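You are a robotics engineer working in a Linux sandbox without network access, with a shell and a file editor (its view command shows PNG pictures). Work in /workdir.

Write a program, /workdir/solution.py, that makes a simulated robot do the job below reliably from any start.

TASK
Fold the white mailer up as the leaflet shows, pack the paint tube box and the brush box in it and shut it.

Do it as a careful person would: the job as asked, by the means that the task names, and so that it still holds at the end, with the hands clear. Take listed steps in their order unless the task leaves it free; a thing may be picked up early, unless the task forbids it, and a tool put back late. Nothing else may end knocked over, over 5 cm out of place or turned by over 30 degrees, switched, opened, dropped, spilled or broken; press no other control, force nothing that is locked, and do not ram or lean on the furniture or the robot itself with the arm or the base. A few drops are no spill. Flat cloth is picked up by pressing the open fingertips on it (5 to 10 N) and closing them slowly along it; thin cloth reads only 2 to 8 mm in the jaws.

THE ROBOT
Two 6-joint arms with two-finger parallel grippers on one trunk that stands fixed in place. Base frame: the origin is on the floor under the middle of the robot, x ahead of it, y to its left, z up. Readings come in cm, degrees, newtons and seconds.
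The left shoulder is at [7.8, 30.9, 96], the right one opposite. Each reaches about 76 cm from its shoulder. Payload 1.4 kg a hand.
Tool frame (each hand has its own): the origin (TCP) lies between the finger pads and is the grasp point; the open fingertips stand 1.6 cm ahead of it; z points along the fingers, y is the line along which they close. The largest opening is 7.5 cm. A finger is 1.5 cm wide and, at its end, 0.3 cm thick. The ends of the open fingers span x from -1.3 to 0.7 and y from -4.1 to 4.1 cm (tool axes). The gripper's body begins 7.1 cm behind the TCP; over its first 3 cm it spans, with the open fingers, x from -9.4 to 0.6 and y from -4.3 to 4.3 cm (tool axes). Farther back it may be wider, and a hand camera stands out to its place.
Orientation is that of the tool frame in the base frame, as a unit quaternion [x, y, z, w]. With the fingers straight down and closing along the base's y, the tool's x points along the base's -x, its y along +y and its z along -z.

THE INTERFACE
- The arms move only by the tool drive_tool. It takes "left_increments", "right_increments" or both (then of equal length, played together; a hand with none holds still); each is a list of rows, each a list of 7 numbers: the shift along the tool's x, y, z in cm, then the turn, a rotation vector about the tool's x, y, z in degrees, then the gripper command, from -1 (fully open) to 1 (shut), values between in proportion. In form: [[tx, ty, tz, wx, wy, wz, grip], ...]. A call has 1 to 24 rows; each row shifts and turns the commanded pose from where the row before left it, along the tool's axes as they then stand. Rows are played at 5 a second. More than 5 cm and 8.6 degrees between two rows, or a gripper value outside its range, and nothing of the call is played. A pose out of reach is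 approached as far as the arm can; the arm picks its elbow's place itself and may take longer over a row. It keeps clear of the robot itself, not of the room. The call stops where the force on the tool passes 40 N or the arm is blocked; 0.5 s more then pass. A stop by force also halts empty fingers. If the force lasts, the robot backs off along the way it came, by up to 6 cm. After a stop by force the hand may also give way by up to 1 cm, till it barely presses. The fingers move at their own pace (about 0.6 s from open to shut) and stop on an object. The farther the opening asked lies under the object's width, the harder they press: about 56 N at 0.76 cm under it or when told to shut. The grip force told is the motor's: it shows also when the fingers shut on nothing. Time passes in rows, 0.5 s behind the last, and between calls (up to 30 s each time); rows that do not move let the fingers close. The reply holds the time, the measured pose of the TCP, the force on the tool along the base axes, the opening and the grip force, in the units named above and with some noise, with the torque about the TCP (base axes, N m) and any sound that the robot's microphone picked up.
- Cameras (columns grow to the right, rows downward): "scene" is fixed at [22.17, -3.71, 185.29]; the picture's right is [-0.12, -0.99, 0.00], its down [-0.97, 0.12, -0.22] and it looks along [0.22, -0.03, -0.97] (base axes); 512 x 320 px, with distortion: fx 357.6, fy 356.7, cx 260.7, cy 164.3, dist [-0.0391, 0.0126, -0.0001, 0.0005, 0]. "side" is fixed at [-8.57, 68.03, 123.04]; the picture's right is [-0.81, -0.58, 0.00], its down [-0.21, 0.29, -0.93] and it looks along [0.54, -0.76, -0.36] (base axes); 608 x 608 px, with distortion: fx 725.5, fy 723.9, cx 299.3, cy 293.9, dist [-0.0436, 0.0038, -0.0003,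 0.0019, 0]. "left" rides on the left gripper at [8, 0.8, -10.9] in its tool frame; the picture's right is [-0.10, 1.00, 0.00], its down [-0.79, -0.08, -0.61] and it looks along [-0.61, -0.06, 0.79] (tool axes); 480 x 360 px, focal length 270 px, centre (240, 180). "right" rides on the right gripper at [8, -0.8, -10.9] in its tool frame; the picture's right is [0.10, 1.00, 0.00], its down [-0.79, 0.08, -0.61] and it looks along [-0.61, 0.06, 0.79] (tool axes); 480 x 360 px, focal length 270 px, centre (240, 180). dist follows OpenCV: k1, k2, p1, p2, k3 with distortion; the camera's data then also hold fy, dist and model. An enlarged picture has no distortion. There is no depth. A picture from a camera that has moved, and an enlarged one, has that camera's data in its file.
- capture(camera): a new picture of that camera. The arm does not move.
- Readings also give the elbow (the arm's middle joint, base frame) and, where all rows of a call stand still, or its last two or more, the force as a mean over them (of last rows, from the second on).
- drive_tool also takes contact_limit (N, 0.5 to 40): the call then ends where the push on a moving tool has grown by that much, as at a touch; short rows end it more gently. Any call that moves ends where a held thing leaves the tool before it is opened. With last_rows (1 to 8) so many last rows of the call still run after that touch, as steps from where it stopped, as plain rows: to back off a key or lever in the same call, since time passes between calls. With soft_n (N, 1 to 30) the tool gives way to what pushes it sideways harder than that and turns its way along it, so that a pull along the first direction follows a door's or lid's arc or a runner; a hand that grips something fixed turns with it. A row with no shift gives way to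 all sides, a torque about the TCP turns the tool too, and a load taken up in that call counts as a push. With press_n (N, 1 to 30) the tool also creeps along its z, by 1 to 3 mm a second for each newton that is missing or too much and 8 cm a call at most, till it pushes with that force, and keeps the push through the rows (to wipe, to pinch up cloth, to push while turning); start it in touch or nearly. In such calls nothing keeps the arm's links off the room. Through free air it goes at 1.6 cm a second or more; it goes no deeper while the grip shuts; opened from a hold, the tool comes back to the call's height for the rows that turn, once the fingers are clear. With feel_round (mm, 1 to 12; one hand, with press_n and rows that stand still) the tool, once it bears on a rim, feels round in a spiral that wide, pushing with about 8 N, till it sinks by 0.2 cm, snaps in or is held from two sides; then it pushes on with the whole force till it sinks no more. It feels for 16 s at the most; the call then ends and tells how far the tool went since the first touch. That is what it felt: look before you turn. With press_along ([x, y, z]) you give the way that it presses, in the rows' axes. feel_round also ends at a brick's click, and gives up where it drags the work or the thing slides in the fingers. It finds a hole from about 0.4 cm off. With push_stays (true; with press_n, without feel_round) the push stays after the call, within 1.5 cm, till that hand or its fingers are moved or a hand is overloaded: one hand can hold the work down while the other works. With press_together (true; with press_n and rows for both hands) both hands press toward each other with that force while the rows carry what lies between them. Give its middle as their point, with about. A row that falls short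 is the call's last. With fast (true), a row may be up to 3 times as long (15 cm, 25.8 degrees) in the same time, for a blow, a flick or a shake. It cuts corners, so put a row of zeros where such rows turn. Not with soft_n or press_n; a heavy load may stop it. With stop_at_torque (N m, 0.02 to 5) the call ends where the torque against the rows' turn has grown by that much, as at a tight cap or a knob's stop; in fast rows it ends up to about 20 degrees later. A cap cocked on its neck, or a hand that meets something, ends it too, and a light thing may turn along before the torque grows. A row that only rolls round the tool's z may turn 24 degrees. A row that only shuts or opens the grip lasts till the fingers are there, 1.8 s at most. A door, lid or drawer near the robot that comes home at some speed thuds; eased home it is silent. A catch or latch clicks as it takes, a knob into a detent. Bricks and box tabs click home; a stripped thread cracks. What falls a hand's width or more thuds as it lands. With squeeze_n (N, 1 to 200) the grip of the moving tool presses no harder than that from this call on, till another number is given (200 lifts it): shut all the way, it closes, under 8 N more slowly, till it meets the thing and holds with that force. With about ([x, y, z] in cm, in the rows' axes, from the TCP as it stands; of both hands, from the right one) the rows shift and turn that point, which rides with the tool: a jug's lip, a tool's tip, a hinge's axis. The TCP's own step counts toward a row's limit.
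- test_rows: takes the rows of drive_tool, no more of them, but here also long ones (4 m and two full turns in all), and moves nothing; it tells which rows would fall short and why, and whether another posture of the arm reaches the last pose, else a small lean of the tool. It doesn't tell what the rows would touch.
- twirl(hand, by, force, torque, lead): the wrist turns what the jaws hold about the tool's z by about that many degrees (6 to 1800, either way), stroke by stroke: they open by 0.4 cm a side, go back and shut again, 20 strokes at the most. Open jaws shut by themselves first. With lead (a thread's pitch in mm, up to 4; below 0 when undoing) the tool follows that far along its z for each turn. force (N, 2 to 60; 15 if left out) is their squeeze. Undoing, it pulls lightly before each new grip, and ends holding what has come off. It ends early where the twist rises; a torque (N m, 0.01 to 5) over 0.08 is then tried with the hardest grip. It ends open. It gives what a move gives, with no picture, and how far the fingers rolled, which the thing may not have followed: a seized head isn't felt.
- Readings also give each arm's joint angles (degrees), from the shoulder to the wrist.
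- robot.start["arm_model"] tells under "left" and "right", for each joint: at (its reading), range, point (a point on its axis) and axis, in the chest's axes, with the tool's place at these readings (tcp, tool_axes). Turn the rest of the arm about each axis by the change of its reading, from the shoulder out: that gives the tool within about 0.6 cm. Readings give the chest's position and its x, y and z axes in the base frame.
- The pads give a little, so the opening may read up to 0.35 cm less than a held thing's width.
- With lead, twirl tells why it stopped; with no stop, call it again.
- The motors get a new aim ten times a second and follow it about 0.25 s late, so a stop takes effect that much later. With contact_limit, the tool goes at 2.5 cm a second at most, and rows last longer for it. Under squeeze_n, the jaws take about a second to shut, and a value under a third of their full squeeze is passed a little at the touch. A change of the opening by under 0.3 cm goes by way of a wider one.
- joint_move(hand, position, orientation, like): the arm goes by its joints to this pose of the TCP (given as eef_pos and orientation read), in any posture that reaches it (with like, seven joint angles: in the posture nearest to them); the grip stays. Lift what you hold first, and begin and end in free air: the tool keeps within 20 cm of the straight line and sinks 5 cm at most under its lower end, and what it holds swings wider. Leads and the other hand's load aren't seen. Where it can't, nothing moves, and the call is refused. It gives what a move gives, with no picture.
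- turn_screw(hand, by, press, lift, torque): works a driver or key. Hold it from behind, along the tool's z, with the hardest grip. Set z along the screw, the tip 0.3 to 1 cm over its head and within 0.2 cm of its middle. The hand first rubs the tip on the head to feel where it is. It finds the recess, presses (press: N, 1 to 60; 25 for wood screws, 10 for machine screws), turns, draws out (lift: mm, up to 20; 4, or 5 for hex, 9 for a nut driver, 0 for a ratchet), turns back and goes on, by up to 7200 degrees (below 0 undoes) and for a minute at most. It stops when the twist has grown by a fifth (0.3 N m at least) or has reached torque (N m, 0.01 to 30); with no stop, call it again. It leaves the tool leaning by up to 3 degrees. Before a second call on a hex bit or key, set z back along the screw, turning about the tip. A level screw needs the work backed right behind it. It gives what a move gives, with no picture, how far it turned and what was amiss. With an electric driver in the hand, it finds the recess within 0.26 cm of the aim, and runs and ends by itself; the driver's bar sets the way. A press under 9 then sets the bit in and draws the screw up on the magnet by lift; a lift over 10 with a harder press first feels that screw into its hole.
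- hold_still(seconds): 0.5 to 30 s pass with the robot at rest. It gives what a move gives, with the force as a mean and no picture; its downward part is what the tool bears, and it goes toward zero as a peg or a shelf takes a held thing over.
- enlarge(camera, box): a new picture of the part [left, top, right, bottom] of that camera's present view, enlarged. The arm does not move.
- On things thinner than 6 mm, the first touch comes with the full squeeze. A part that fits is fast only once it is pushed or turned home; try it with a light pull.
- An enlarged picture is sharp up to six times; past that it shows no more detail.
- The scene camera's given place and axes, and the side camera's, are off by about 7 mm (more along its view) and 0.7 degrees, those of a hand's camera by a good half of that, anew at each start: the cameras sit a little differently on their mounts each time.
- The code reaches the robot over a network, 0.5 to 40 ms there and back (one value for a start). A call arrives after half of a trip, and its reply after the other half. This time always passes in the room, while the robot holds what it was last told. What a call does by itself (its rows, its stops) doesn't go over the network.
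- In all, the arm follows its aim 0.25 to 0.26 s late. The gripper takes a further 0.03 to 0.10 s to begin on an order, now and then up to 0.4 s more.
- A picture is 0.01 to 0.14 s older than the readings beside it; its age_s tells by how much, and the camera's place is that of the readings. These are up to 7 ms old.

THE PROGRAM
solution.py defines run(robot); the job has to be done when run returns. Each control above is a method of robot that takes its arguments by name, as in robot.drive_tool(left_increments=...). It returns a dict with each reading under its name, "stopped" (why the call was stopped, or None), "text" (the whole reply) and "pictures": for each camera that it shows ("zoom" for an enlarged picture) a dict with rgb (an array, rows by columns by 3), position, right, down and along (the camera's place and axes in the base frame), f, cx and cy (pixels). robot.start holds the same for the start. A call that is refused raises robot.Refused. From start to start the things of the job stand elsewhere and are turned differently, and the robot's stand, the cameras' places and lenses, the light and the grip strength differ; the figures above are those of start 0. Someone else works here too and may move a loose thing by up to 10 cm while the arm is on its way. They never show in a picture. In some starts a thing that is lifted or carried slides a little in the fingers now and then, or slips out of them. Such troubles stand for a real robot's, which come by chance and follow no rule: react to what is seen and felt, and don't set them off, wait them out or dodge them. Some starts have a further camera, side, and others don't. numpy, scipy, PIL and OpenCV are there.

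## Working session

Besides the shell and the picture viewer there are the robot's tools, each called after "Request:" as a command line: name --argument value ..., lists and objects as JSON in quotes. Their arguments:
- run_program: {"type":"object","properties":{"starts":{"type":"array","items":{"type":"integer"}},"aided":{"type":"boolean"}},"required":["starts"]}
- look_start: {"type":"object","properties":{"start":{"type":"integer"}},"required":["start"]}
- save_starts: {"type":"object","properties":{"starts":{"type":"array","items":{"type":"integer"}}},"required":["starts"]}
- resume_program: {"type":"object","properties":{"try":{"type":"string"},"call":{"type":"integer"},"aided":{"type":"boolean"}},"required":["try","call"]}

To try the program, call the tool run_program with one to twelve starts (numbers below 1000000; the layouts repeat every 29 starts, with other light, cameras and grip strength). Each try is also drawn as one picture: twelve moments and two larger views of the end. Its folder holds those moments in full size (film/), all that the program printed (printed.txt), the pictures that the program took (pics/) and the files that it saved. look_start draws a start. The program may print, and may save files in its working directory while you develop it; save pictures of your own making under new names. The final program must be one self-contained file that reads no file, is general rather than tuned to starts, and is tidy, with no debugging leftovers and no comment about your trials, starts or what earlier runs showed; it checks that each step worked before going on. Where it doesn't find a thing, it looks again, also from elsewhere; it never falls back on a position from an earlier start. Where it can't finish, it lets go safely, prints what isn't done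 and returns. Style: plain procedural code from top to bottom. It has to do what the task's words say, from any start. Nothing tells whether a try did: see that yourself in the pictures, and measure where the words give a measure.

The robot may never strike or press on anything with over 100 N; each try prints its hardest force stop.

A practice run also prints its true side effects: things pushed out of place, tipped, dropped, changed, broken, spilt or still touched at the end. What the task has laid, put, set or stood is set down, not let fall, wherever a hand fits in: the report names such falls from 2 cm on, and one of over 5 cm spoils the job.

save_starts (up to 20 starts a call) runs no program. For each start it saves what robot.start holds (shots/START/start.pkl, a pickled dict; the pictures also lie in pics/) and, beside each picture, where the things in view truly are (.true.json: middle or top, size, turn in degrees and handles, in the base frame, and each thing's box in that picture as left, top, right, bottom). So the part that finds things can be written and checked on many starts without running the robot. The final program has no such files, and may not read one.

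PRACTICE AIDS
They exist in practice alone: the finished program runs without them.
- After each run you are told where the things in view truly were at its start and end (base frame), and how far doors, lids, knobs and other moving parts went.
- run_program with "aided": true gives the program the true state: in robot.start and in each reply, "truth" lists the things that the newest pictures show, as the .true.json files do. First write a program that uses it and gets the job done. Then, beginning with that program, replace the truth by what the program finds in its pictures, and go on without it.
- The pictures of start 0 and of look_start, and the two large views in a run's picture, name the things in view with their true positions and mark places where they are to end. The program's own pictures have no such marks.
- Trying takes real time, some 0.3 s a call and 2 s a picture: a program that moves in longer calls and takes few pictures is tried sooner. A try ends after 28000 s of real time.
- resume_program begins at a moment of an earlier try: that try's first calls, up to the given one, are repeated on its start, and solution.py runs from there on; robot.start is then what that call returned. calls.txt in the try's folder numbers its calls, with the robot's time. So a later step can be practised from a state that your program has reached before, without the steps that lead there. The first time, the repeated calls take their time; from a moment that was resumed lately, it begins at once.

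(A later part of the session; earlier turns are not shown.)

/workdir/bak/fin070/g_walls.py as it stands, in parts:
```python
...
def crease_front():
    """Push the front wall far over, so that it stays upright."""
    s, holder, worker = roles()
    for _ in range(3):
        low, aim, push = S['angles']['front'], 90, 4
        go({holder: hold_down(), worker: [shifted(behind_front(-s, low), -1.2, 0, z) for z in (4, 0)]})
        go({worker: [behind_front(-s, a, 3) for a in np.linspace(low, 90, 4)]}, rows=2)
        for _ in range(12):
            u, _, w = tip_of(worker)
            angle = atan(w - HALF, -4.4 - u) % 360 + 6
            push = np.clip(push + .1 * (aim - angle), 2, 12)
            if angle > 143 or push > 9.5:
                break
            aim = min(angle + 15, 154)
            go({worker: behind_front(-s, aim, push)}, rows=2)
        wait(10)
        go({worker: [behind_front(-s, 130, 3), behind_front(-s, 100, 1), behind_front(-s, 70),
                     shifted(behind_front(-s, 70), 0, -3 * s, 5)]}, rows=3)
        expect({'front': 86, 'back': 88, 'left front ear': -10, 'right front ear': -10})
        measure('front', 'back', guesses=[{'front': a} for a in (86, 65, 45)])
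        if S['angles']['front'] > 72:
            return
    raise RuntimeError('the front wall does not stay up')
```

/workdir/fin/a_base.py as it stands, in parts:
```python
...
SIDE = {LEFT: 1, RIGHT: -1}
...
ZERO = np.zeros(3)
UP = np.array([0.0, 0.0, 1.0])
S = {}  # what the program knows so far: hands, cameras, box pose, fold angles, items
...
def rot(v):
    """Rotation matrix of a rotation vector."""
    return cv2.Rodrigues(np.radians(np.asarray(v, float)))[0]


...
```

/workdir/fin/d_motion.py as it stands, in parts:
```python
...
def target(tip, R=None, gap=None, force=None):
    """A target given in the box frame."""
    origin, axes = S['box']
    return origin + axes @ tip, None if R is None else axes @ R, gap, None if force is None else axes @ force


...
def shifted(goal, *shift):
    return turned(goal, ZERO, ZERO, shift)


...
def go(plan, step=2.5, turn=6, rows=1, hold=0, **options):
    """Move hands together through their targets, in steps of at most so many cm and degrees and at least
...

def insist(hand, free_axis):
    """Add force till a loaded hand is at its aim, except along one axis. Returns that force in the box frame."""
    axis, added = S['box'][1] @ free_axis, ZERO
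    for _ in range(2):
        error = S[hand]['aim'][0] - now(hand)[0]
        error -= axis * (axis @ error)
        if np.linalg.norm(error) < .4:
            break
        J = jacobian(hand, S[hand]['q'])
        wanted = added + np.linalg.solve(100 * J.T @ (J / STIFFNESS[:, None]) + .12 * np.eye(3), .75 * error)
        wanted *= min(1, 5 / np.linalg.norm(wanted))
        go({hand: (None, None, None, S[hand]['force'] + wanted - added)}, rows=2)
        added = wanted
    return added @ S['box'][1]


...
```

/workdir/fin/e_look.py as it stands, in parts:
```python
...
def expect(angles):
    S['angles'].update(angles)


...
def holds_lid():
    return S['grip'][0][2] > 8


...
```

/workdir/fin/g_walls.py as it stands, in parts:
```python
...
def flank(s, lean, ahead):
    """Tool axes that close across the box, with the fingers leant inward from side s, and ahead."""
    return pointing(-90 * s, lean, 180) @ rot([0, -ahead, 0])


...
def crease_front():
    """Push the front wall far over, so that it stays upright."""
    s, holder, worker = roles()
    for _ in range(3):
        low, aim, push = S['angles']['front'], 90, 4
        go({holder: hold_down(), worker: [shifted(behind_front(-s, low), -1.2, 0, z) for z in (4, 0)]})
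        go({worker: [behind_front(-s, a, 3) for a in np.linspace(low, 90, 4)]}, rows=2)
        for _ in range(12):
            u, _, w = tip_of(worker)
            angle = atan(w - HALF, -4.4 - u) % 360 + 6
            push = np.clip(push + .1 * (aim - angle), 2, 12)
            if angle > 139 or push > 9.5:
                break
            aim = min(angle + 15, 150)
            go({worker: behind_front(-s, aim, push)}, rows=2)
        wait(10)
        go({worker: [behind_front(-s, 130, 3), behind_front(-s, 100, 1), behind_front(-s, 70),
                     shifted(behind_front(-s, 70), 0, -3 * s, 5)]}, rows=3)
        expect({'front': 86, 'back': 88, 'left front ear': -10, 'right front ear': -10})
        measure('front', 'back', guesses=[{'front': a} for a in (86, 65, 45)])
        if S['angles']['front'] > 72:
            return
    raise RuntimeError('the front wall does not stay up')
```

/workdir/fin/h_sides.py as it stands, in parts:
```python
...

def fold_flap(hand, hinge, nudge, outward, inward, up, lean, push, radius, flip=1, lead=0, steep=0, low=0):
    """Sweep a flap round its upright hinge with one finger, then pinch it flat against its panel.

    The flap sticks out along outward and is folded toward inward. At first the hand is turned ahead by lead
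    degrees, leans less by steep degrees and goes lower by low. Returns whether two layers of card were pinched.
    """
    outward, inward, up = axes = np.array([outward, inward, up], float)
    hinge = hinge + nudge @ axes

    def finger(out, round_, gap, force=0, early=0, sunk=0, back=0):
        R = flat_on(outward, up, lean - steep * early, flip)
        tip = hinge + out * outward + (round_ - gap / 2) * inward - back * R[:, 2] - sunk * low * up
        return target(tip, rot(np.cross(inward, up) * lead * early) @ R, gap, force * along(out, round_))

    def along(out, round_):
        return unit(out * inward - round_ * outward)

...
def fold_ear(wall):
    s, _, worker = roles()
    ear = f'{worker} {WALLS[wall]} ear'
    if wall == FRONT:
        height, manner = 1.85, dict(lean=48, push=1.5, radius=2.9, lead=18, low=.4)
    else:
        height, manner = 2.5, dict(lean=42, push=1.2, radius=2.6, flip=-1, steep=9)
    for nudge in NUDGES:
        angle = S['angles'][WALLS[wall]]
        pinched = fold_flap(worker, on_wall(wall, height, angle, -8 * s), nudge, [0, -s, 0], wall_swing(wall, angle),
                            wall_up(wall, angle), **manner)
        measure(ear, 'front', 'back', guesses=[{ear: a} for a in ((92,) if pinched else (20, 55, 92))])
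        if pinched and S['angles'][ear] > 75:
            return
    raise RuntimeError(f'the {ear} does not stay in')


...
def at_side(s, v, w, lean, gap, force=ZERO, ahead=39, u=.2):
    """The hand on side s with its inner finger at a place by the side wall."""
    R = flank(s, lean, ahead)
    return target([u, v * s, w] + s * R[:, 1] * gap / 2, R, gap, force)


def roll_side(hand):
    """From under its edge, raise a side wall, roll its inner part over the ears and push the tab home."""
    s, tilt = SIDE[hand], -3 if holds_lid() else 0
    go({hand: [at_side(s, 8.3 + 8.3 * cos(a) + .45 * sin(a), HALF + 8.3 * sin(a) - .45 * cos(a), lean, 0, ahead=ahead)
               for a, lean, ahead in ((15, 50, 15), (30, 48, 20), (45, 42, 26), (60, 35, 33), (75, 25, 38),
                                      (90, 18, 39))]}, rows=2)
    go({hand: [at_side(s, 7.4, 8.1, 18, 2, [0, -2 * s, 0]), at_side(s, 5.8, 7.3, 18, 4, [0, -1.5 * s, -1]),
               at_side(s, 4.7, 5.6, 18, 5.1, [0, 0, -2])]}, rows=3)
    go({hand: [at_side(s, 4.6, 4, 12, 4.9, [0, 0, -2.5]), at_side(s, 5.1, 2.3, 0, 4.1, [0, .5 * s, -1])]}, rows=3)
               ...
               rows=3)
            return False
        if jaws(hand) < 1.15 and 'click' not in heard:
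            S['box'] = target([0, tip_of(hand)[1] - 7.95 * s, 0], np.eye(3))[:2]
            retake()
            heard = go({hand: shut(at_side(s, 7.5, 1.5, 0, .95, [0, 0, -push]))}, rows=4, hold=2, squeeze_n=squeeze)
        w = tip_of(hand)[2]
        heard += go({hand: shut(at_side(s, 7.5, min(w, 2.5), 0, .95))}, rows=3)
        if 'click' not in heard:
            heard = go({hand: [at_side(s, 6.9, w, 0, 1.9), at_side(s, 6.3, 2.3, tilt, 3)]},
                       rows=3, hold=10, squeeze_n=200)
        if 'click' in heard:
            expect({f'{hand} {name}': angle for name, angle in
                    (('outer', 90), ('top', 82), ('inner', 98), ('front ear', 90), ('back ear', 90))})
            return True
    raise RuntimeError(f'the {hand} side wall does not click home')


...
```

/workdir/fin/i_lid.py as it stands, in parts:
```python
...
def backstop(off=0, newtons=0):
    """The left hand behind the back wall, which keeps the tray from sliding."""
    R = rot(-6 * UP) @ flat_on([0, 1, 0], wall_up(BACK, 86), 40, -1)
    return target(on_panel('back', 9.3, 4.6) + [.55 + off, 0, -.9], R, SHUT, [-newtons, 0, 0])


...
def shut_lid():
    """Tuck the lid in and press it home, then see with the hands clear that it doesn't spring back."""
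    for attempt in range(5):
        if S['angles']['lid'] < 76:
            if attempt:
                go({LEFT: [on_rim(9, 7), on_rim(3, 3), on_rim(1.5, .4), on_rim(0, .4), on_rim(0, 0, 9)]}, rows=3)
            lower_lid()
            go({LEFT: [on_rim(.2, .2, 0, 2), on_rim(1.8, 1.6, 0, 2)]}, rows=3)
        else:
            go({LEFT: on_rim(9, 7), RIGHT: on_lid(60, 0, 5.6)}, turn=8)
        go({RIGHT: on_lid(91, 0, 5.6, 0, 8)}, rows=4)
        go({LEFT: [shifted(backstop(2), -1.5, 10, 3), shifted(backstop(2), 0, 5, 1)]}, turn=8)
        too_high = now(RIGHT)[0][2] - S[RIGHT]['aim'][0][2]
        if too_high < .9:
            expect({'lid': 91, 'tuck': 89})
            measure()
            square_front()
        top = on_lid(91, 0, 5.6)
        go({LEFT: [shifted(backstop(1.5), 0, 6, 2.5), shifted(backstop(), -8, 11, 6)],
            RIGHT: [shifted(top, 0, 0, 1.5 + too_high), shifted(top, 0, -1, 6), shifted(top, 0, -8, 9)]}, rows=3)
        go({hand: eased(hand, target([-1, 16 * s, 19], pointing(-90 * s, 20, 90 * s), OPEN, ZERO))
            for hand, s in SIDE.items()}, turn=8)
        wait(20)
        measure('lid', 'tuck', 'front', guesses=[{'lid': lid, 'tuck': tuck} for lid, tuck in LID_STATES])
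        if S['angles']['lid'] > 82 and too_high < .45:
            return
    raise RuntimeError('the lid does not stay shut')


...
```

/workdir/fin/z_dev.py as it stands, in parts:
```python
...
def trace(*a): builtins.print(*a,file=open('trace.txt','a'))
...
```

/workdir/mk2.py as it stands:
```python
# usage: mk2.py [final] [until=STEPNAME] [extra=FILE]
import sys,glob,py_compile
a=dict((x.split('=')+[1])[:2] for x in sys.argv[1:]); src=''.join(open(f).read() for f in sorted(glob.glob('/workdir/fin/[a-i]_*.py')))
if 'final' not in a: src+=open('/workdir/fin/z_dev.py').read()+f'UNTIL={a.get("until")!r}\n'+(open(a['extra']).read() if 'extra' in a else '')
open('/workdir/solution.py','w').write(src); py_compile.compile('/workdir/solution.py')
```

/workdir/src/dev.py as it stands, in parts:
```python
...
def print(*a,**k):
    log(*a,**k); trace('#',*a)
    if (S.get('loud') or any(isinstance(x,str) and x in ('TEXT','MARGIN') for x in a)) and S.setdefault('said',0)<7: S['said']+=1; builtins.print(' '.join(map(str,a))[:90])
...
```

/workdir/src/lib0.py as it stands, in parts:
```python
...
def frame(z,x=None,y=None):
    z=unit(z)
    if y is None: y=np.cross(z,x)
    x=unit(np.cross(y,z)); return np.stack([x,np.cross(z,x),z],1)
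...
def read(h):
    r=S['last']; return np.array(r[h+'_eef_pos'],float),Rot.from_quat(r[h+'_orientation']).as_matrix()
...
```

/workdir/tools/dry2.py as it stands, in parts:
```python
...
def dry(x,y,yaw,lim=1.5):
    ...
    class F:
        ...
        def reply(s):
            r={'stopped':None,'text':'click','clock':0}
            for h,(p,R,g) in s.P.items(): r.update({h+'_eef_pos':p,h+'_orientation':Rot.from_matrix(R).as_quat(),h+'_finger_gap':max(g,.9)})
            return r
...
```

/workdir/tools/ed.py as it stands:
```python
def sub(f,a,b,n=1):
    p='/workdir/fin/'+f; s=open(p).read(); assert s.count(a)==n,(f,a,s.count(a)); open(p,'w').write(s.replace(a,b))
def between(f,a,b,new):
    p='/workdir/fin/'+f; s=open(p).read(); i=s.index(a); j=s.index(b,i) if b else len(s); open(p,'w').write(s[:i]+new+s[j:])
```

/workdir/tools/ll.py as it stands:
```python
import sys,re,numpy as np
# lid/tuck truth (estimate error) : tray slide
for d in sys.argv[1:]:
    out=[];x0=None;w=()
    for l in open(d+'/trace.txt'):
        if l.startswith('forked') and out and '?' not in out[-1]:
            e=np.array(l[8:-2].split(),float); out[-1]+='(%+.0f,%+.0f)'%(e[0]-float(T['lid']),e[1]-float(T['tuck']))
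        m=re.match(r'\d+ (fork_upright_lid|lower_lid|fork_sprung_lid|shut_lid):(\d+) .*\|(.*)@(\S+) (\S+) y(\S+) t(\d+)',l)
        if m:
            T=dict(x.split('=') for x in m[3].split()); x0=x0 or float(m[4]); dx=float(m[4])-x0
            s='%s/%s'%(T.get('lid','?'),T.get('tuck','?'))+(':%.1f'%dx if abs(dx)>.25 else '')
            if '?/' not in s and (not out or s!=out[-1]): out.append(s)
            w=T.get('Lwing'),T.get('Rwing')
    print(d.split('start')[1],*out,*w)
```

```bash
cd /workdir && python3 tools/ll.py runs/071_* | cut -c1-170; python3 tools/ff.py runs/071_* | grep '^fe' | awk '!s[$2]++ || $2==75 {print $2,$3,$4,$5,$6,$7,$8,$9,$10,$11,$12,$13}' | cut -c1-100;  for s in 74 67; do grep -E "roll_side|fold_side|crease_front:19" runs/071_start$s/trace.txt | sed -E 's/(L|R)(be|fe|wing)=-?[0-9]+ //g; s/ +/ /g' | cut -c1-200 | sed -n '1p;19,38p'; done
```

```text
59 9/56 22/94(-6,+5) 25/113(+1,-1) 34/118:-0.3(+2,-2) 44/118:-0.3(+1,-1) 55/118:-0.3(-0,-0) 65/118:-0.3(+0,-1) 71/116(-1,+3) 81/94 86/91 92/88 92/? 92 93
60 7/60 12/99(+3,-4) 22/106(+4,-7) 27/112(+2,-3) 41/114(+1,-5) 51/122(+2,-5) 56/130(+2,-5) 64/132(+2,-7) 64/95 92/88 92/? 93 93
62 16/99(-1,+0) 25/106(-0,+1) 37/115(-1,+4) 43/120(-1,+3) 48/118(-0,+2) 55/125(+1,+1) 69/125(-0,+2) 75/96 77/96 92/88 92/?:-0.3 92/88:-0.3 93/?:-0.3 93 92
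66 3/56 17/103(+1,-0) 27/110(-1,+1) 35/115(+0,-1) 45/120(-0,+0) 54/120(+0,+0) 65/120(-1,-0) 71/120(-1,+0) 92/88 92/?:-0.4 92/88:-0.4 92/?:-0.5 94 93
67
68 4/56 21/97(-5,+2) 30/103(-5,+3) 42/110(-5,+5) 53/110(-4,+6) 65/110(-5,+7) 71/115(-7,+6) 92/88 92/? 93 94
69 22/90(-10,+11) 24/94(-0,+7) 38/107(-2,+8) 49/107(-1,+8) 62/107(-2,+8) 72/112(-3,+6) 83/93 88/90 92/88 92/? 94 101
70 4/56 17/94(+0,+3) 27/101(+0,+4) 40/108(+0,+4) 52/109(-1,+4) 64/110(-0,+3) 72/116(-2,+2) 68/98 69/98 92/88 92/? 92/88 92/? 92/87 93/? 93 94
71 4/57 16/100(+1,-1) 24/113(+1,-1) 30/120(+2,-3) 33/124(+2,-3) 35/128:-0.3(+4,-6) 44/132:-0.3(+5,-7) 57/132:-0.4(+4,-8) 66/135:-0.4(+2,-8) 68/99:-0.4 69/99:-0.5 92/88:-0
73 3/58 20/92(-7,+7) 23/97(-0,+3) 36/103(-2,+5) 47/106(-2,+7) 59/107(-2,+6) 72/115(-5,+8) 92/88 92/? 94 94
74
75 16/97(+0,+1) 26/101(-0,+2) 40/104(-1,+5) 52/106(-0,+5) 64/107(-1,+5) 71/111(-1,+4) 80/95 83/93 92/88 92/? 94 93
59 Rfe g0.54 (-.2 .1 -.1)49/91 (.3 .1 .0)70/83 (0 0 .1)87/82
60 Lfe g0.38 (.1 0 .0)50/85 (.4 -.1 .0)69/78 i(.1 .1 0)64/78
62 Lfe g0.51 (-.3 -.2)52/90 (.6 .1 .2)76/83 i(.3 -.1 .1)75/83 (.1
66 Rfe g0.54 (-.3 .3 -.3)51/89 i(0 .1 -.1)59/89 (1 -.1 .5)83/79
67 Rfe g0.51 (-.6 0 -.4)42/95 i(-.4 .1 -.3)42/95 ( -.1 0)64/90
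68 Lfe g0.53 (-.5 0 -.1)48/93 i(-.3 .1 -.1)49/94 (.2 .1 .0)67/88
69 Rfe g0.52 (-.4 .1 -.2)49/91 i(-.2 -.2)53/92 (.7 -.1 .4)81/80 i(.2
70 Rfe g0.54 (-.4 .1 -.3)52/92 i(0 0 -.1)60/93 (.7 -.1 .3)84/83
71 Lfe g0.50 (-.3 .2 .0)51/90 (.3 .2 .2)73/81 i(-.2 0 .2)71/81
73 Rfe g0.52 (-.3 0 -.1)51/91 (.4 .3)73/83 i(.3 -.2 .2)74/83 (.1
74 Lfe g0.43 (-.2 -.1 -.1)45/84 (.1 .1 -.1)58/84 (-.2 .1 -.3)75/84
75 Rfe g0.00 (-.7 .2 -.4)36/95 i(-.6 .3 -.4)36/95 (-.4 -.1 .1)30/95
75 Rfe g0.53 (-.3 .1 -.1)54/89 (.5 .1 .3)77/84 i(-.1 .1 .0)71/83
75 Lfe g0.48 (.1 0)54/0 (.7 .2)70/0 i(0 -.1 .0)65/82 (-.3 .1
# 107 crease_front:19 sc 121/9 moved [ 0.2 -0. ] e [0.3 0.6] -0.2 front 81(80) back 87(88) | back=88 front=80 @40.3 -9.3 y-11 t0
# == fold_side at call 148, t=257
184 fold_side:8 l [0.1 8.5 3.5] e[-0.5 0.5 -0.4] F[ 0 -1 -2] g0.88 r [ 0.5 -20.4 1. ] e[0.3 0.1 0.3] F[-1 0 2] g0.00 | back=86 front=78 Lin=102 Lout=90 Ltop=79 Rin=11 @39.8 9.5 y10 t4
185 fold_side:9 l [0.1 8.5 3.5] e[-0.5 0.5 -0.4] F[0 0 0] g0.88 r [ 0.1 -16.5 0.7] e[-0.1 0.1 0. ] F[ 1 -1 0] g0.00 | back=86 front=78 Lin=102 Lout=90 Ltop=79 Rin=11 @39.8 9.5 y10 t4
186 fold_side:10 l [0.2 8.5 1.4] e[-0.4 0.6 -0.3] F[-2 2 4] g0.88 r [ 0.1 -16.5 0.7] e[-0.1 0.1 0. ] F[1 0 0] g0.00 | back=86 front=78 Lin=102 Lout=90 Ltop=79 Rin=14 Rout=4 Rtop=3 @40.1 9.8 y10 t2
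187 fold_side:13 l [0.1 8.5 1.2] e[-0.6 0.6 -0.5] F[-4 4 13] g0.88 r [ 0.1 -16.5 0.7] e[-0.1 0.1 -0. ] F[ 2 -1 -1] g0.00 | back=86 front=78 Lin=102 Lout=90 Ltop=79 Rin=15 Rout=4 Rtop=3 @40.1 9.8 y10 t
# 190 fold_side:15 sc 106/0 moved [-0.6 0.7] e [0.3 0.4] 0.1 front 79(78) back 85(86) | back=86 front=78 Lin=102 Lout=90 Ltop=79 Rin=15 Rout=4 Rtop=3 @40.1 9.8 y10 t2
191 fold_side:16 l [0.2 7.9 1.2] e[-0.3 0.2 -0.5] F[3 0 8] g0.88 r [ 0.7 -17.2 0.7] e[-0. 0.1 -0. ] F[1 0 0] g0.00 | back=86 front=78 Lin=102 Lout=90 Ltop=79 Rin=13 @39.8 9.7 y10 t4
192 roll_side:3 l [0.1 7.9 1.2] e[-0.4 0.2 -0.5] F[1 1 9] g0.88 r [ 0.4 -9.1 8.6] e[ 0.2 -0.3 0.1] F[-2 -2 0] g0.00 | Lin=102 Lout=90 Ltop=79 Rin=17 Rout=77 Rtop=6 @39.7 9.7 y10 t4
193 roll_side:6 l [0.1 7.9 1.2] e[-0.4 0.2 -0.5] F[1 0 8] g0.88 r [ 0.5 -6.8 5.2] e[0.3 0.4 0.4] F[ 0 -1 3] g5.09 | Lin=102 Lout=90 Ltop=78 Rin=29 Rout=91 Rtop=67 @39.7 9.8 y10 t3
194 roll_side:8 l [0.1 7.9 1.2] e[-0.4 0.2 -0.5] F[ 1 -1 9] g0.88 r [ 0.3 -6.6 2.7] e[0.1 0.6 0.4] F[-1 1 2] g4.11 | back=86 Lin=102 Lout=90 Ltop=78 Rin=58 Rout=90 Rtop=82 @39.6 9.8 y10 t3
195 roll_side:10 l [0. 7.9 1.2] e[-0.5 0.2 -0.5] F[ 2 -1 10] g0.91 r [ 0.4 -7.9 2.4] e[ 0.2 0.1 -0.1] F[ 1 3 -2] g0.87 | Lin=103 Lout=90 Ltop=78 Rin=112 Rout=90 Rtop=68 @39.5 9.8 y9 t1
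196 roll_side:19 l [0. 7.8 1.2] e[-0.5 0.1 -0.5] F[ 4 -2 8] g0.93 r [-0.1 -7.8 1.8] e[-0.3 0.2 0.3] F[-1 -1 10] g0.90 | Lin=103 Lout=90 Ltop=77 Rin=110 Rout=90 Rtop=70 @39.5 9.8 y9 t0
197 roll_side:21 l [-0. 7.8 1.2] e[-0.5 0.2 -0.5] F[ 1 -1 10] g0.90 r [ 0.3 -8. 2.1] e[ 0.1 -0.1 0.4] F[0 1 2] g0.90 | Lin=103 Lout=90 Ltop=78 Rin=110 Rout=90 Rtop=70 @39.5 9.8 y10 t0
198 roll_side:23 l [-0. 7.9 1.2] e[-0.5 0.2 -0.5] F[ 1 0 10] g0.87 r [ 0.4 -7.3 2.6] e[0.2 0.5 0.3] F[1 1 0] g3.05 | Lin=102 Lout=90 Ltop=78 Rin=91 Rout=88 Rtop=65 @39.5 9.8 y10 t2
199 roll_side:10 l [-0.1 7.8 1.2] e[-0.5 0.1 -0.5] F[ 1 -1 9] g0.88 r [ 0.4 -7.9 2.4] e[ 0.2 0. -0.1] F[ 2 3 -1] g0.86 | Lin=102 Lout=90 Ltop=78 Rin=110 Rout=90 Rtop=70 @39.4 9.7 y9 t1
200 roll_side:19 l [-0.1 7.8 1.2] e[-0.5 0.1 -0.5] F[ 3 -2 8] g0.95 r [-0.2 -7.9 1.6] e[-0.4 0.1 0.1] F[-1 0 15] g0.91 | Lin=103 Lout=90 Ltop=77 Rin=106 Rout=90 Rtop=74 @39.4 9.8 y9 t0
201 roll_side:21 l [-0.1 7.8 1.2] e[-0.6 0.1 -0.5] F[ 2 -2 11] g0.94 r [ 0.4 -8.1 1.9] e[ 0.2 -0.1 0.3] F[-1 0 4] g0.91 | Lin=103 Lout=90 Ltop=78 Rin=104 Rout=90 Rtop=76 @39.4 9.8 y9 t0
202 roll_side:23 l [-0.1 7.9 1.2] e[-0.6 0.2 -0.5] F[ 0 -1 9] g0.89 r [ 0.3 -7.6 2.5] e[0.1 0.2 0.2] F[ 0 1 -1] g3.04 | Lin=102 Lout=90 Ltop=78 Rin=105 Rout=90 Rtop=74 @39.4 9.8 y10 t2
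203 roll_side:10 l [-0.1 7.8 1.2] e[-0.6 0.1 -0.5] F[ 2 -1 9] g0.90 r [ 0.3 -8. 2.3] e[ 0.1 -0.1 -0.2] F[2 3 0] g0.87 | Lin=103 Lout=90 Ltop=78 Rin=106 Rout=90 Rtop=74 @39.3 9.7 y9 t1
204 roll_side:19 l [-0.1 7.9 1.2] e[-0.6 0.1 -0.5] F[ 2 -2 9] g0.93 r [-0.2 -7.8 1.6] e[-0.4 0.2 0.1] F[-1 -1 10] g0.94 | Lin=103 Lout=90 Ltop=77 Rin=105 Rout=90 Rtop=75 @39.3 9.7 y9 t0
# 108 crease_front:19 sc 156/4 moved [0.1 0. ] e [0.1 0.2] 0.9 front 83(83) back 87(87) | back=87 front=83 @40.1 8.7 y9 t0
154 roll_side:21 l [ 4.7 1.9 10.6] e[-0. 0.4 -0.6] F[ 1 0 14] g0.23 r [ 0.1 -8. 1.4] e[-0.1 -0. 0.1] F[-5 -2 5] g0.90 | back=87 front=79 Rin=99 Rout=90 Rtop=82 @39.1 10.5 y11 t0
# == fold_side at call 154, t=261
191 fold_side:8 l [ 0.4 20.6 0.9] e[0.2 0.1 0.2] F[-1 0 1] g0.00 r [ 0.6 -8.6 3.9] e[-0.4 -0.3 -0.2] F[0 0 0] g0.87 | back=87 front=79 Lin=11 Rin=99 Rout=90 Rtop=81 @39.9 -10.1 y-9 t3
192 fold_side:9 l [ 0.2 16.6 0.7] e[-0. -0. 0.] F[ 1 0 -1] g0.00 r [ 0.6 -8.6 3.9] e[-0.4 -0.3 -0.2] F[ 1 1 -1] g0.87 | back=87 front=79 Lin=11 Rin=99 Rout=90 Rtop=81 @39.9 -10.1 y-9 t3
193 fold_side:10 l [ 0.2 16.6 0.7] e[ 0. 0. -0.] F[1 1 0] g0.00 r [ 0.5 -8.8 1.7] e[-0.5 -0.6 -0.3] F[-3 -2 6] g0.87 | back=87 front=79 Lin=13 Ltop=4 Rin=99 Rout=90 Rtop=81 @39.9 -10.4 y-10 t1
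194 fold_side:13 l [ 0.2 16.6 0.6] e[ 0. 0. -0.1] F[1 1 0] g0.00 r [ 0.3 -8.8 1.6] e[-0.7 -0.6 -0.4] F[-3 -4 15] g0.87 | back=87 front=79 Lin=13 Ltop=4 Rin=99 Rout=90 Rtop=81 @40.0 -10.4 y-10 t1
# 197 fold_side:15 sc 114/0 moved [-0.6 -0.6] e [0. 0.2] 0.2 front 80(79) back 86(87) | back=87 front=79 Lin=13 Ltop=4 Rin=99 Rout=90 Rtop=81 @40.0 -10.4 y-10 t1
198 fold_side:16 l [ 0.8 17.3 0.6] e[ 0. 0. -0.1] F[ 1 0 -1] g0.00 r [ 0.4 -8.3 1.6] e[-0.4 -0.2 -0.4] F[4 1 8] g0.87 | back=87 front=79 Lin=12 Ltop=3 Rin=99 Rout=90 Rtop=81 @39.5 -10.4 y-9 t2
199 roll_side:3 l [0.5 9.4 8.5] e[0.3 0.6 0.1] F[0 2 0] g0.00 r [ 0.4 -8.3 1.6] e[-0.5 -0.2 -0.4] F[2 0 9] g0.87 | Lin=17 Lout=72 Ltop=8 Rin=99 Rout=90 Rtop=81 @39.4 -10.4 y-9 t2
200 roll_side:6 l [0.6 7. 5.2] e[ 0.4 -0.2 0.4] F[-1 1 2] g5.10 r [ 0.3 -8.3 1.6] e[-0.5 -0.2 -0.4] F[1 2 8] g0.87 | Lin=27 Lout=91 Ltop=69 Rin=100 Rout=90 Rtop=81 @39.4 -10.4 y-9 t2
201 roll_side:8 l [0.5 6.6 2.7] e[ 0.3 -0.6 0.4] F[-2 1 2] g4.12 r [ 0.3 -8.3 1.6] e[-0.5 -0.2 -0.4] F[1 2 9] g0.87 | Lin=59 Lout=90 Ltop=85 Rin=100 Rout=90 Rtop=81 @39.4 -10.4 y-9 t2
# 202 roll_side:10 TEXT ['stopped in row 5 (left hand): the held thing left the tool; the commanded pose is now the measured one']
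203 roll_side:10 l [0.5 7.8 2.5] e[ 0.3 -0.2 0.1] F[ 1 -4 0] g0.90 r [ 0.2 -8.3 1.5] e[-0.6 -0.1 -0.5] F[ 1 3 10] g0.87 | Lin=112 Lout=90 Ltop=68 Rin=100 Rout=89 Rtop=81 @39.3 -10.3 y-9 t1
204 roll_side:19 l [0.1 7.8 1.9] e[-0.1 -0.1 0.4] F[-2 0 11] g0.90 r [ 0.3 -8.1 1.5] e[-0.6 -0.2 -0.4] F[3 4 9] g0.87 | Lin=109 Lout=90 Ltop=72 Rin=100 Rout=89 Rtop=80 @39.2 -10.3 y-9 t0
205 roll_side:21 l [0.3 7.8 2.5] e[ 0.1 -0.2 0.5] F[-1 0 2] g0.90 r [ 0.2 -8.1 1.5] e[-0.6 -0.2 -0.5] F[ 1 1 10] g0.86 | Lin=108 Lout=90 Ltop=72 Rin=99 Rout=90 Rtop=81 @39.3 -10.3 y-9 t1
206 roll_side:23 l [0.5 7.3 2.7] e[ 0.3 -0.5 0.4] F[-1 0 0] g3.02 r [ 0.2 -8.1 1.5] e[-0.6 -0.2 -0.5] F[ 1 -1 9] g0.88 | Lin=92 Lout=88 Ltop=67 Rin=99 Rout=90 Rtop=82 @39.3 -10.3 y-9 t2
207 roll_side:10 l [0.5 7.9 2.6] e[ 0.3 -0.1 0.1] F[ 1 -3 -1] g0.91 r [ 0.2 -8.1 1.5] e[-0.6 -0.2 -0.5] F[ 1 1 10] g0.88 | Lin=114 Lout=90 Ltop=66 Rin=99 Rout=90 Rtop=81 @39.2 -10.3 y-9 t1
208 roll_side:19 l [-0.1 7.9 1.7] e[-0.3 -0.1 0.2] F[-1 0 15] g0.85 r [ 0.2 -8. 1.5] e[-0.6 -0.1 -0.5] F[3 4 8] g0.93 | Lin=113 Lout=90 Ltop=67 Rin=100 Rout=89 Rtop=80 @39.2 -10.3 y-9 t0
209 roll_side:21 l [0.3 7.9 2.2] e[ 0.1 -0.1 0.5] F[-2 1 4] g0.85 r [ 0.2 -8.1 1.5] e[-0.6 -0.2 -0.5] F[ 1 2 11] g0.92 | Lin=113 Lout=90 Ltop=67 Rin=100 Rout=90 Rtop=81 @39.2 -10.3 y-9 t0
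210 roll_side:23 l [0.5 7.4 2.6] e[ 0.3 -0.4 0.3] F[ 0 0 -1] g2.95 r [ 0.2 -8.1 1.5] e[-0.7 -0.2 -0.5] F[ 1 0 11] g0.89 | Lin=95 Lout=88 Ltop=64 Rin=99 Rout=90 Rtop=82 @39.2 -10.3 y-9 t2
```

```bash
cd /workdir && cat > tools/rs.py <<'E'
import sys,re
# roll_side: front/back angle, then top/inner after each pinch (p), push (d), release (o); * = click
for d in sys.argv[1:]:
    rows=[]; click=''
    for l in open(d+'/trace.txt'):
        if 'click' in l: click='*'
        if l.startswith('#') and 'fold_side:15' in l: rows.append([' '.join(re.findall(r'\((\S+)\)',l))])
        m=re.match(r'\d+ roll_side:(\d+) (.*)\|(.*)@(\S+) (\S+) y(\S+) t(\d+)',l)
        if m and int(m[1])>=8 and (m[1]!='21' or click):
            T=dict(x.split('=') for x in m[3].split()); w='L' if float(m[5])<0 else 'R'
            rows[-1].append({'8':'','10':'p','19':'d','21':'r','23':'o'}.get(m[1],m[1])+'%s/%s'%(T.get(w+'top'),T.get(w+'in'))+('t'+m[7] if m[1]=='8' else '')+click)
        if m: click=''
    print(d[5:].replace('_start',':'),' || '.join(' '.join(r[:12]) for r in rows))
E
python3 tools/rs.py runs/069_* runs/070_* runs/071_*; grep -h "shut_lid:2[0-9] sc" runs/071_*/log.txt | sed -E 's/moved.*lid ([0-9]+)\(/lid \1(/; s/\|.*//' | tr '\n' ';'
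```

```text
069:30 85 84 96/35t0 p66/114 d68/112 o64/86 p65/115 d85/96* || 85 84 95/48t2 p70/110 d81/99*
069:32 85 83 93/42t0 p66/114 d67/113 o65/88 p66/114 d86/95* || 84 84 92/41t0 p65/115 d84/97*
069:33 85 82 94/48t0 p65/114 d67/113 o64/90 p66/114 d85/96* || 86 85 88/45t0 p69/111 d82/99*
069:35 85 84 96/38t0 p67/113 d81/99* || 86 85 91/47t0 p69/111 d81/99*
069:37 87 83 98/39t0 p67/113 d80/100* || 88 86 98/40t1 p69/111 d80/100*
069:38 84 83 95/37t0 p68/112 d81/100* || 86 85 97/47t2 p69/111 d76/104 o76/103 p77/104 d81/99*
069:39 84 84 95/37t0 p66/114 d82/99* || 87 87 98/47t3 p68/112 d77/103 o78/101 p78/102 d80/101*
069:40 84 84 94/38t0 p66/114 d81/99* || 86 85 97/48t3 p71/109 d80/101*
069:43 83 83 91/40t0 p64/115 d66/114 o64/90 p66/114 d68/112 o64/89 p66/114 d68/112 o64/89 p65/115 || 83 83 92/51t2 p71/109 d81/100*
069:44 82 84 93/42t0 p66/114 d81/99* || 84 84 95/41t2 p70/110 d80/100*
069:47 82 84 92/39t0 p67/113 d81/100* || 84 91 91/46t6 p78/92 o81/76 p69/112 d80/100*
069:60 
070:58 82 83 93/41t0 p67/113 d80/100* || 82 85 91/50t1 p68/112 d81/100*
070:59 85 85 95/38t0 p67/113 d81/100* || 86 85 96/47t2 p70/110 d80/101*
070:60 80 85 84/31t0 p75/95 d74/97 o61/77 p64/115 d84/97*
070:61 86 81 93/46t0 p65/115 d67/113 o64/88 p65/115 d86/95* || 86 84 88/47t1 p71/109 d81/99*
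070:62 83 84 93/43t0 p66/114 d80/100* || 85 85 95/44t2 p69/111 d80/100*
070:63 81 82 90/41t0 p66/114 d83/98* || 82 84 91/52t2 p69/111 d80/100*
070:64 87 84 94/43t0 p66/114 d80/101* || 92 83 82/50t0 p69/111 d83/98*
070:65 84 84 95/41t0 p66/114 d81/100* || 85 85 95/46t2 p69/111 d80/100*
070:70 83 84 95/37t0 p67/113 d82/99* || 85 84 95/49t2 p70/110 d80/100*
070:74 
070:75 85 84 96/39t0 p66/113 d81/99* || 87 84 96/46t1 p70/110 d80/100*
070:89 84 84 96/34t0 p68/112 d80/100* || 88 83 94/51t2 p69/111 d74/107 o67/98 p68/112 d75/106 o78/101 p78/102 d79/102 o78/101 p78/102
071:59 81 84 90/44t0 p67/113 d81/99* || 81 86 90/53t2 p69/111 d76/104 o77/102 p77/104 d81/100*
071:60 81 85 91/38t0 p66/114 d82/99* || 80 87 87/59t2 p68/112 d70/110 o67/91 p69/111 d79/102 o78/101 p78/103 d78/102 o77/102 p77/103
071:62 83 84 92/46t0 p65/115 d81/100* || 84 84 94/44t1 p69/111 d70/110 o68/88 p67/113 d81/100*
071:66 82 84 91/45t0 p67/113 d80/100* || 83 87 92/44t1 p68/112 d80/100*
071:67 79 83 87/45t0 p66/114 d76/104 o76/103 p73/108 d82/99* || 79 87 85/59t2 p68/112 d72/109 o67/92 p66/114 d67/113 o64/95 p69/111 d73/107 o73/106 p73/107
071:68 81 84 90/42t0 p66/114 d81/99* || 83 87 94/51t3 p69/111 d77/104 o77/102 p78/103 d80/100*
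071:69 80 83 89/41t0 p64/116 d65/115 o62/90 p66/114 d82/98* || 81 84 89/56t2 p68/112 d69/111 o67/93 p68/112 d78/103 o77/102 p78/103 d78/102 o78/101 p78/103
071:70 82 84 92/40t0 p65/114 d83/98* || 83 85 94/47t2 p70/110 d81/99*
071:71 82 83 92/41t0 p66/114 d80/100* || 84 86 95/46t2 p70/110 d81/100*
071:73 81 84 90/42t0 p67/113 d81/99* || 82 83 92/47t1 p69/111 d80/100*
071:74 77 85 82/53t0 p65/115 d68/112 o61/89 p67/113 d80/100* || 78 86 82/58t3 p68/112 d70/110 o65/91 p70/110 d74/106 o74/105 p74/106 d75/105 o74/105 p74/106
071:75 81 84 91/45t0 p67/113 d80/100* || 83 84 93/47t1 p69/111 d81/100*
360 shut_lid:23 sc 273/0 lid 83(?) tuck 88(?) front 88(?) ;345 shut_lid:23 sc 318/0 lid 82(?) tuck 90(?) front 88(?) ;333 shut_lid:23 sc 345/0 lid 81(?) tuck 87(?) front 88(?) ;349 shut_lid:23 sc 334/0 lid 83(?) tuck 86(?) front 90(?) ;340 shut_lid:23 sc 323/0 lid 81(?) tuck 85(?) front 88(?) ;356 shut_lid:23 sc 356/0 lid 83(?) tuck 88(?) front 90(?) ;335 shut_lid:23 sc 290/0 lid 84(?) tuck 89(?) front 90(?) ;338 shut_lid:23 sc 302/0 lid 82(?) tuck 90(?) front 87(?) ;328 shut_lid:23 sc 337/1 lid 81(?) tuck 90(?) front 88(?) ;344 shut_lid:23 sc 348/0 lid 82(?) tuck 88(?) front 89(?) ;360 shut_lid:23 sc 359/0 lid 82(?) tuck 88(?) front 90(?) ;323 shut_lid:23 sc 339/0 lid 83(?) tuck 90(?) front 88(?) ;319 shut_lid:23 sc 307/0 lid 84(?) tuck 89(?) front 89(?) ;342 shut_lid:23 sc 310/0 lid 83(?) tuck 89(?) front 89(?) ;
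```

```bash
cd /workdir && cp -r fin bak/fin071 && python3 - <<'E'
exec(open('/workdir/tools/ed.py').read())
sub('g_walls.py',"if angle > 139 or","if angle > 143 or")
sub('g_walls.py',"min(angle + 15, 150)","min(angle + 15, 154)")
sub('d_motion.py','''def insist(hand, free_axis):
    """Add force till a loaded hand is at its aim, except along one axis. Returns that force in the box frame."""
    axis, added = S['box'][1] @ free_axis, ZERO''','''def insist(hand, up):
    """Add force till a loaded hand is at its aim or over it. Returns that force in the box frame."""
    up, added = S['box'][1] @ up, ZERO''')
sub('d_motion.py',"error -= axis * (axis @ error)","error -= up * min(0, up @ error)")
sub('h_sides.py',"flip=1, lead=0, steep=0, low=0):","flip=1, lead=0, steep=0, lift=0):")
sub('h_sides.py','''degrees, leans less by steep degrees and goes lower by low. Returns whether two layers of card were pinched.''',
 '''degrees and leans less by steep degrees; with lift it starts lower and drags the flap upward, off the floor.
    Returns whether two layers of card were pinched.''')
sub('h_sides.py',"def finger(out, round_, gap, force=0, early=0, sunk=0, back=0):","def finger(out, round_, gap, force=0, early=0, low=0, back=0):")
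sub('h_sides.py',"- sunk * low * up","- low * lift * up")
sub('h_sides.py',"        return target(tip, rot(np.cross(inward, up) * lead * early) @ R, gap, force * along(out, round_))",
"""        way = along(out, round_) + (early - low) * lift * up
        return target(tip, rot(np.cross(inward, up) * lead * early) @ R, gap, force * way)""")
sub('h_sides.py',"lead=18, low=.4)","lead=18, lift=.5 if holds_lid() else 0)")
sub('h_sides.py',"height, manner = 1.85,","height, manner = 1.8,")
sub('h_sides.py','''        if 'click' in heard:
            expect({f''','''        if 'click' not in heard:
            heard = press_rim(hand, 16 + 2 * k) + go({hand: at_side(s, 6.3, 2.3, tilt, 3)}, rows=4)
        if 'click' in heard:
            expect({f''')
sub('h_sides.py','''def roll_side(hand):''','''def press_rim(hand, newtons):
    """From astride a side wall, press on its top. Returns what was heard."""
    s = SIDE[hand]
    above = [at_side(s, 6.3, 6.8, 0, 3), at_side(s, 7.7, 6.8, 0, .5)]
    heard = go({hand: above + [at_side(s, 7.7, 5.7, 0, .5, -f * UP) for f in (1, newtons)]}, rows=3, hold=2)
    return heard + go({hand: above[::-1]}, rows=3)


def roll_side(hand):''')
sub('i_lid.py',"if S['angles']['lid'] < 76:","if S['angles']['lid'] < 65:")
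sub('i_lid.py',"S['angles']['lid'] > 82 and","S['angles']['lid'] > 78 and")
sub('i_lid.py',"shifted(backstop(), -8, 11, 6)]","target([-1, 17, 12], flank(1, 25, 20))]")
E
export OMP_NUM_THREADS=1; sed -i "s/r={'stopped':None,'text':'click','clock':0}/r={'stopped':None,'text':'click' if sys._getframe(3).f_code.co_name=='press_rim' else '','clock':0} if hasattr(s,'on') else {}; s.on=1/" tools/dry2.py; python3 tools/dry2.py 41,-5,-1 28,5,-18; grep -h -B14 "FLAP MISSED fold_wings" runs/071_start59/trace.txt | sed -E 's/(L|R)(be|fe|in|out|top)=-?[0-9]+ //g; s/ +/ /g' | cut -c1-200
```

```text
(41.0, -5.0, -1.0) first holder r
(28.0, 5.0, -18.0) first holder l
286 fold_flap:20 l [7.3 9.9 9.4] e[ 0.3 -0.2 0.3] F[1 0 1] g0.01 r [ 5.2 -1.2 11.9] e[-0. -0.1 -0.1] F[ 1 0 10] g0.21 | back=86 Rwing=93 @38.3 -0.5 y-3 t0
287 fold_flap:21 l [3.9 9.1 9.6] e[1. 0.2 0.1] F[ 5 3 -2] g0.01 r [ 5. -1.2 11.9] e[-0.2 -0.1 -0.1] F[ 1 -1 9] g0.23 | back=86 Lwing=22 Rwing=93 @37.9 -0.6 y0 t0
288 insist:11 l [3.3 8.9 9.6] e[ 0.4 -0. 0.1] F[3 3 0] g0.01 r [ 5. -1.2 11.9] e[-0.3 -0.1 -0.1] F[ 0 -1 8] g0.23 | back=86 Lwing=35 Rwing=93 @37.9 -0.7 y0 t0
289 fold_flap:25 l [5.9 8.6 9.6] e[ 0.8 -0. 0.3] F[0 1 0] g4.40 r [ 4.9 -1.1 11.9] e[-0.3 -0.1 -0.1] F[ 0 -2 10] g0.23 | back=86 Lwing=37 Rwing=93 @37.8 -0.7 y0 t0
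290 insist:11 l [5.8 8.5 9.7] e[ 0.7 -0. 0.3] F[ 2 2 -1] g4.33 r [ 4.9 -1.1 11.9] e[-0.3 -0.1 -0.1] F[-1 -1 10] g0.23 | back=86 Lwing=37 Rwing=93 @37.8 -0.7 y0 t0
291 insist:11 l [5.7 8.5 9.7] e[ 0.6 -0.1 0.3] F[5 2 0] g4.32 r [ 4.9 -1.1 11.9] e[-0.3 -0.1 -0.1] F[-1 -1 10] g0.23 | back=86 Lwing=40 Rwing=93 @37.8 -0.7 y0 t0
292 fold_flap:28 l [6.1 8. 9.7] e[1.3 0.4 0.3] F[3 5 0] g4.33 r [ 4.9 -1.1 11.9] e[-0.4 -0.1 -0.1] F[-1 -2 9] g0.23 | back=86 Lwing=43 Rwing=93 @37.8 -0.7 y0 t0
293 insist:11 l [6. 8. 9.6] e[1.2 0.4 0.3] F[ 4 5 -1] g4.32 r [ 4.9 -1.1 11.9] e[-0.4 -0.1 -0.1] F[ 0 -2 10] g0.23 | back=86 Lwing=43 Rwing=93 @37.8 -0.7 y0 t0
294 insist:11 l [5.7 7.9 9.6] e[0.9 0.2 0.3] F[4 4 0] g4.32 r [ 4.8 -1.2 11.9] e[-0.4 -0.1 -0.1] F[ 0 -2 11] g0.23 | back=86 Lwing=46 Rwing=93 @37.7 -0.8 y1 t0
295 fold_flap:28 l [6.5 7.2 9.8] e[1.9 0.7 0.4] F[2 6 0] g4.02 r [ 4.8 -1.2 11.9] e[-0.5 -0.2 -0.1] F[ 0 -3 10] g0.23 | back=86 Lwing=24 Rwing=93 @37.7 -0.8 y1 t0
296 insist:11 l [6.4 7.1 9.8] e[1.8 0.6 0.4] F[ 5 6 -1] g3.99 r [ 4.8 -1.2 11.9] e[-0.5 -0.2 -0.1] F[ 0 -2 10] g0.23 | back=86 Lwing=24 Rwing=93 @37.7 -0.8 y1 t0
297 insist:11 l [6.3 7.1 9.8] e[1.7 0.6 0.4] F[5 7 0] g3.97 r [ 4.7 -1.3 11.9] e[-0.5 -0.2 -0.1] F[ 0 -3 10] g0.23 | back=86 Lwing=24 Rwing=93 @37.7 -0.8 y1 t0
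298 fold_flap:30 l [5.3 4.8 9.3] e[ 0.5 0.1 -0. ] F[-1 0 0] g0.02 r [ 4.6 -1.5 11.9] e[-0.6 -0.5 -0.1] F[ 1 -3 10] g0.23 | back=86 Lwing=22 Rwing=93 @37.4 -1.0 y0 t0
299 fold_flap:33 l [ 5.2 14.6 11.4] e[ 0.4 -0.2 -0. ] F[-2 -1 0] g4.37 r [ 3.8 -0.9 11.8] e[-1.5 0.1 -0.2] F[0 0 7] g0.23 | back=87 Lwing=22 Rwing=93 @36.1 -0.3 y2 t2
# 299 FLAP MISSED fold_wings:20
```

```bash
cd /workdir && python3 mk2.py && wc -l fin/*.py solution.py && ls runs | tail -3
```

```text
   145 fin/a_base.py
    86 fin/b_model.py
   350 fin/c_views.py
   199 fin/d_motion.py
   139 fin/e_look.py
    80 fin/f_items.py
   338 fin/g_walls.py
   299 fin/h_sides.py
   224 fin/i_lid.py
    80 fin/z_dev.py
  1941 solution.py
  3881 total
071_start73
071_start74
071_start75
```

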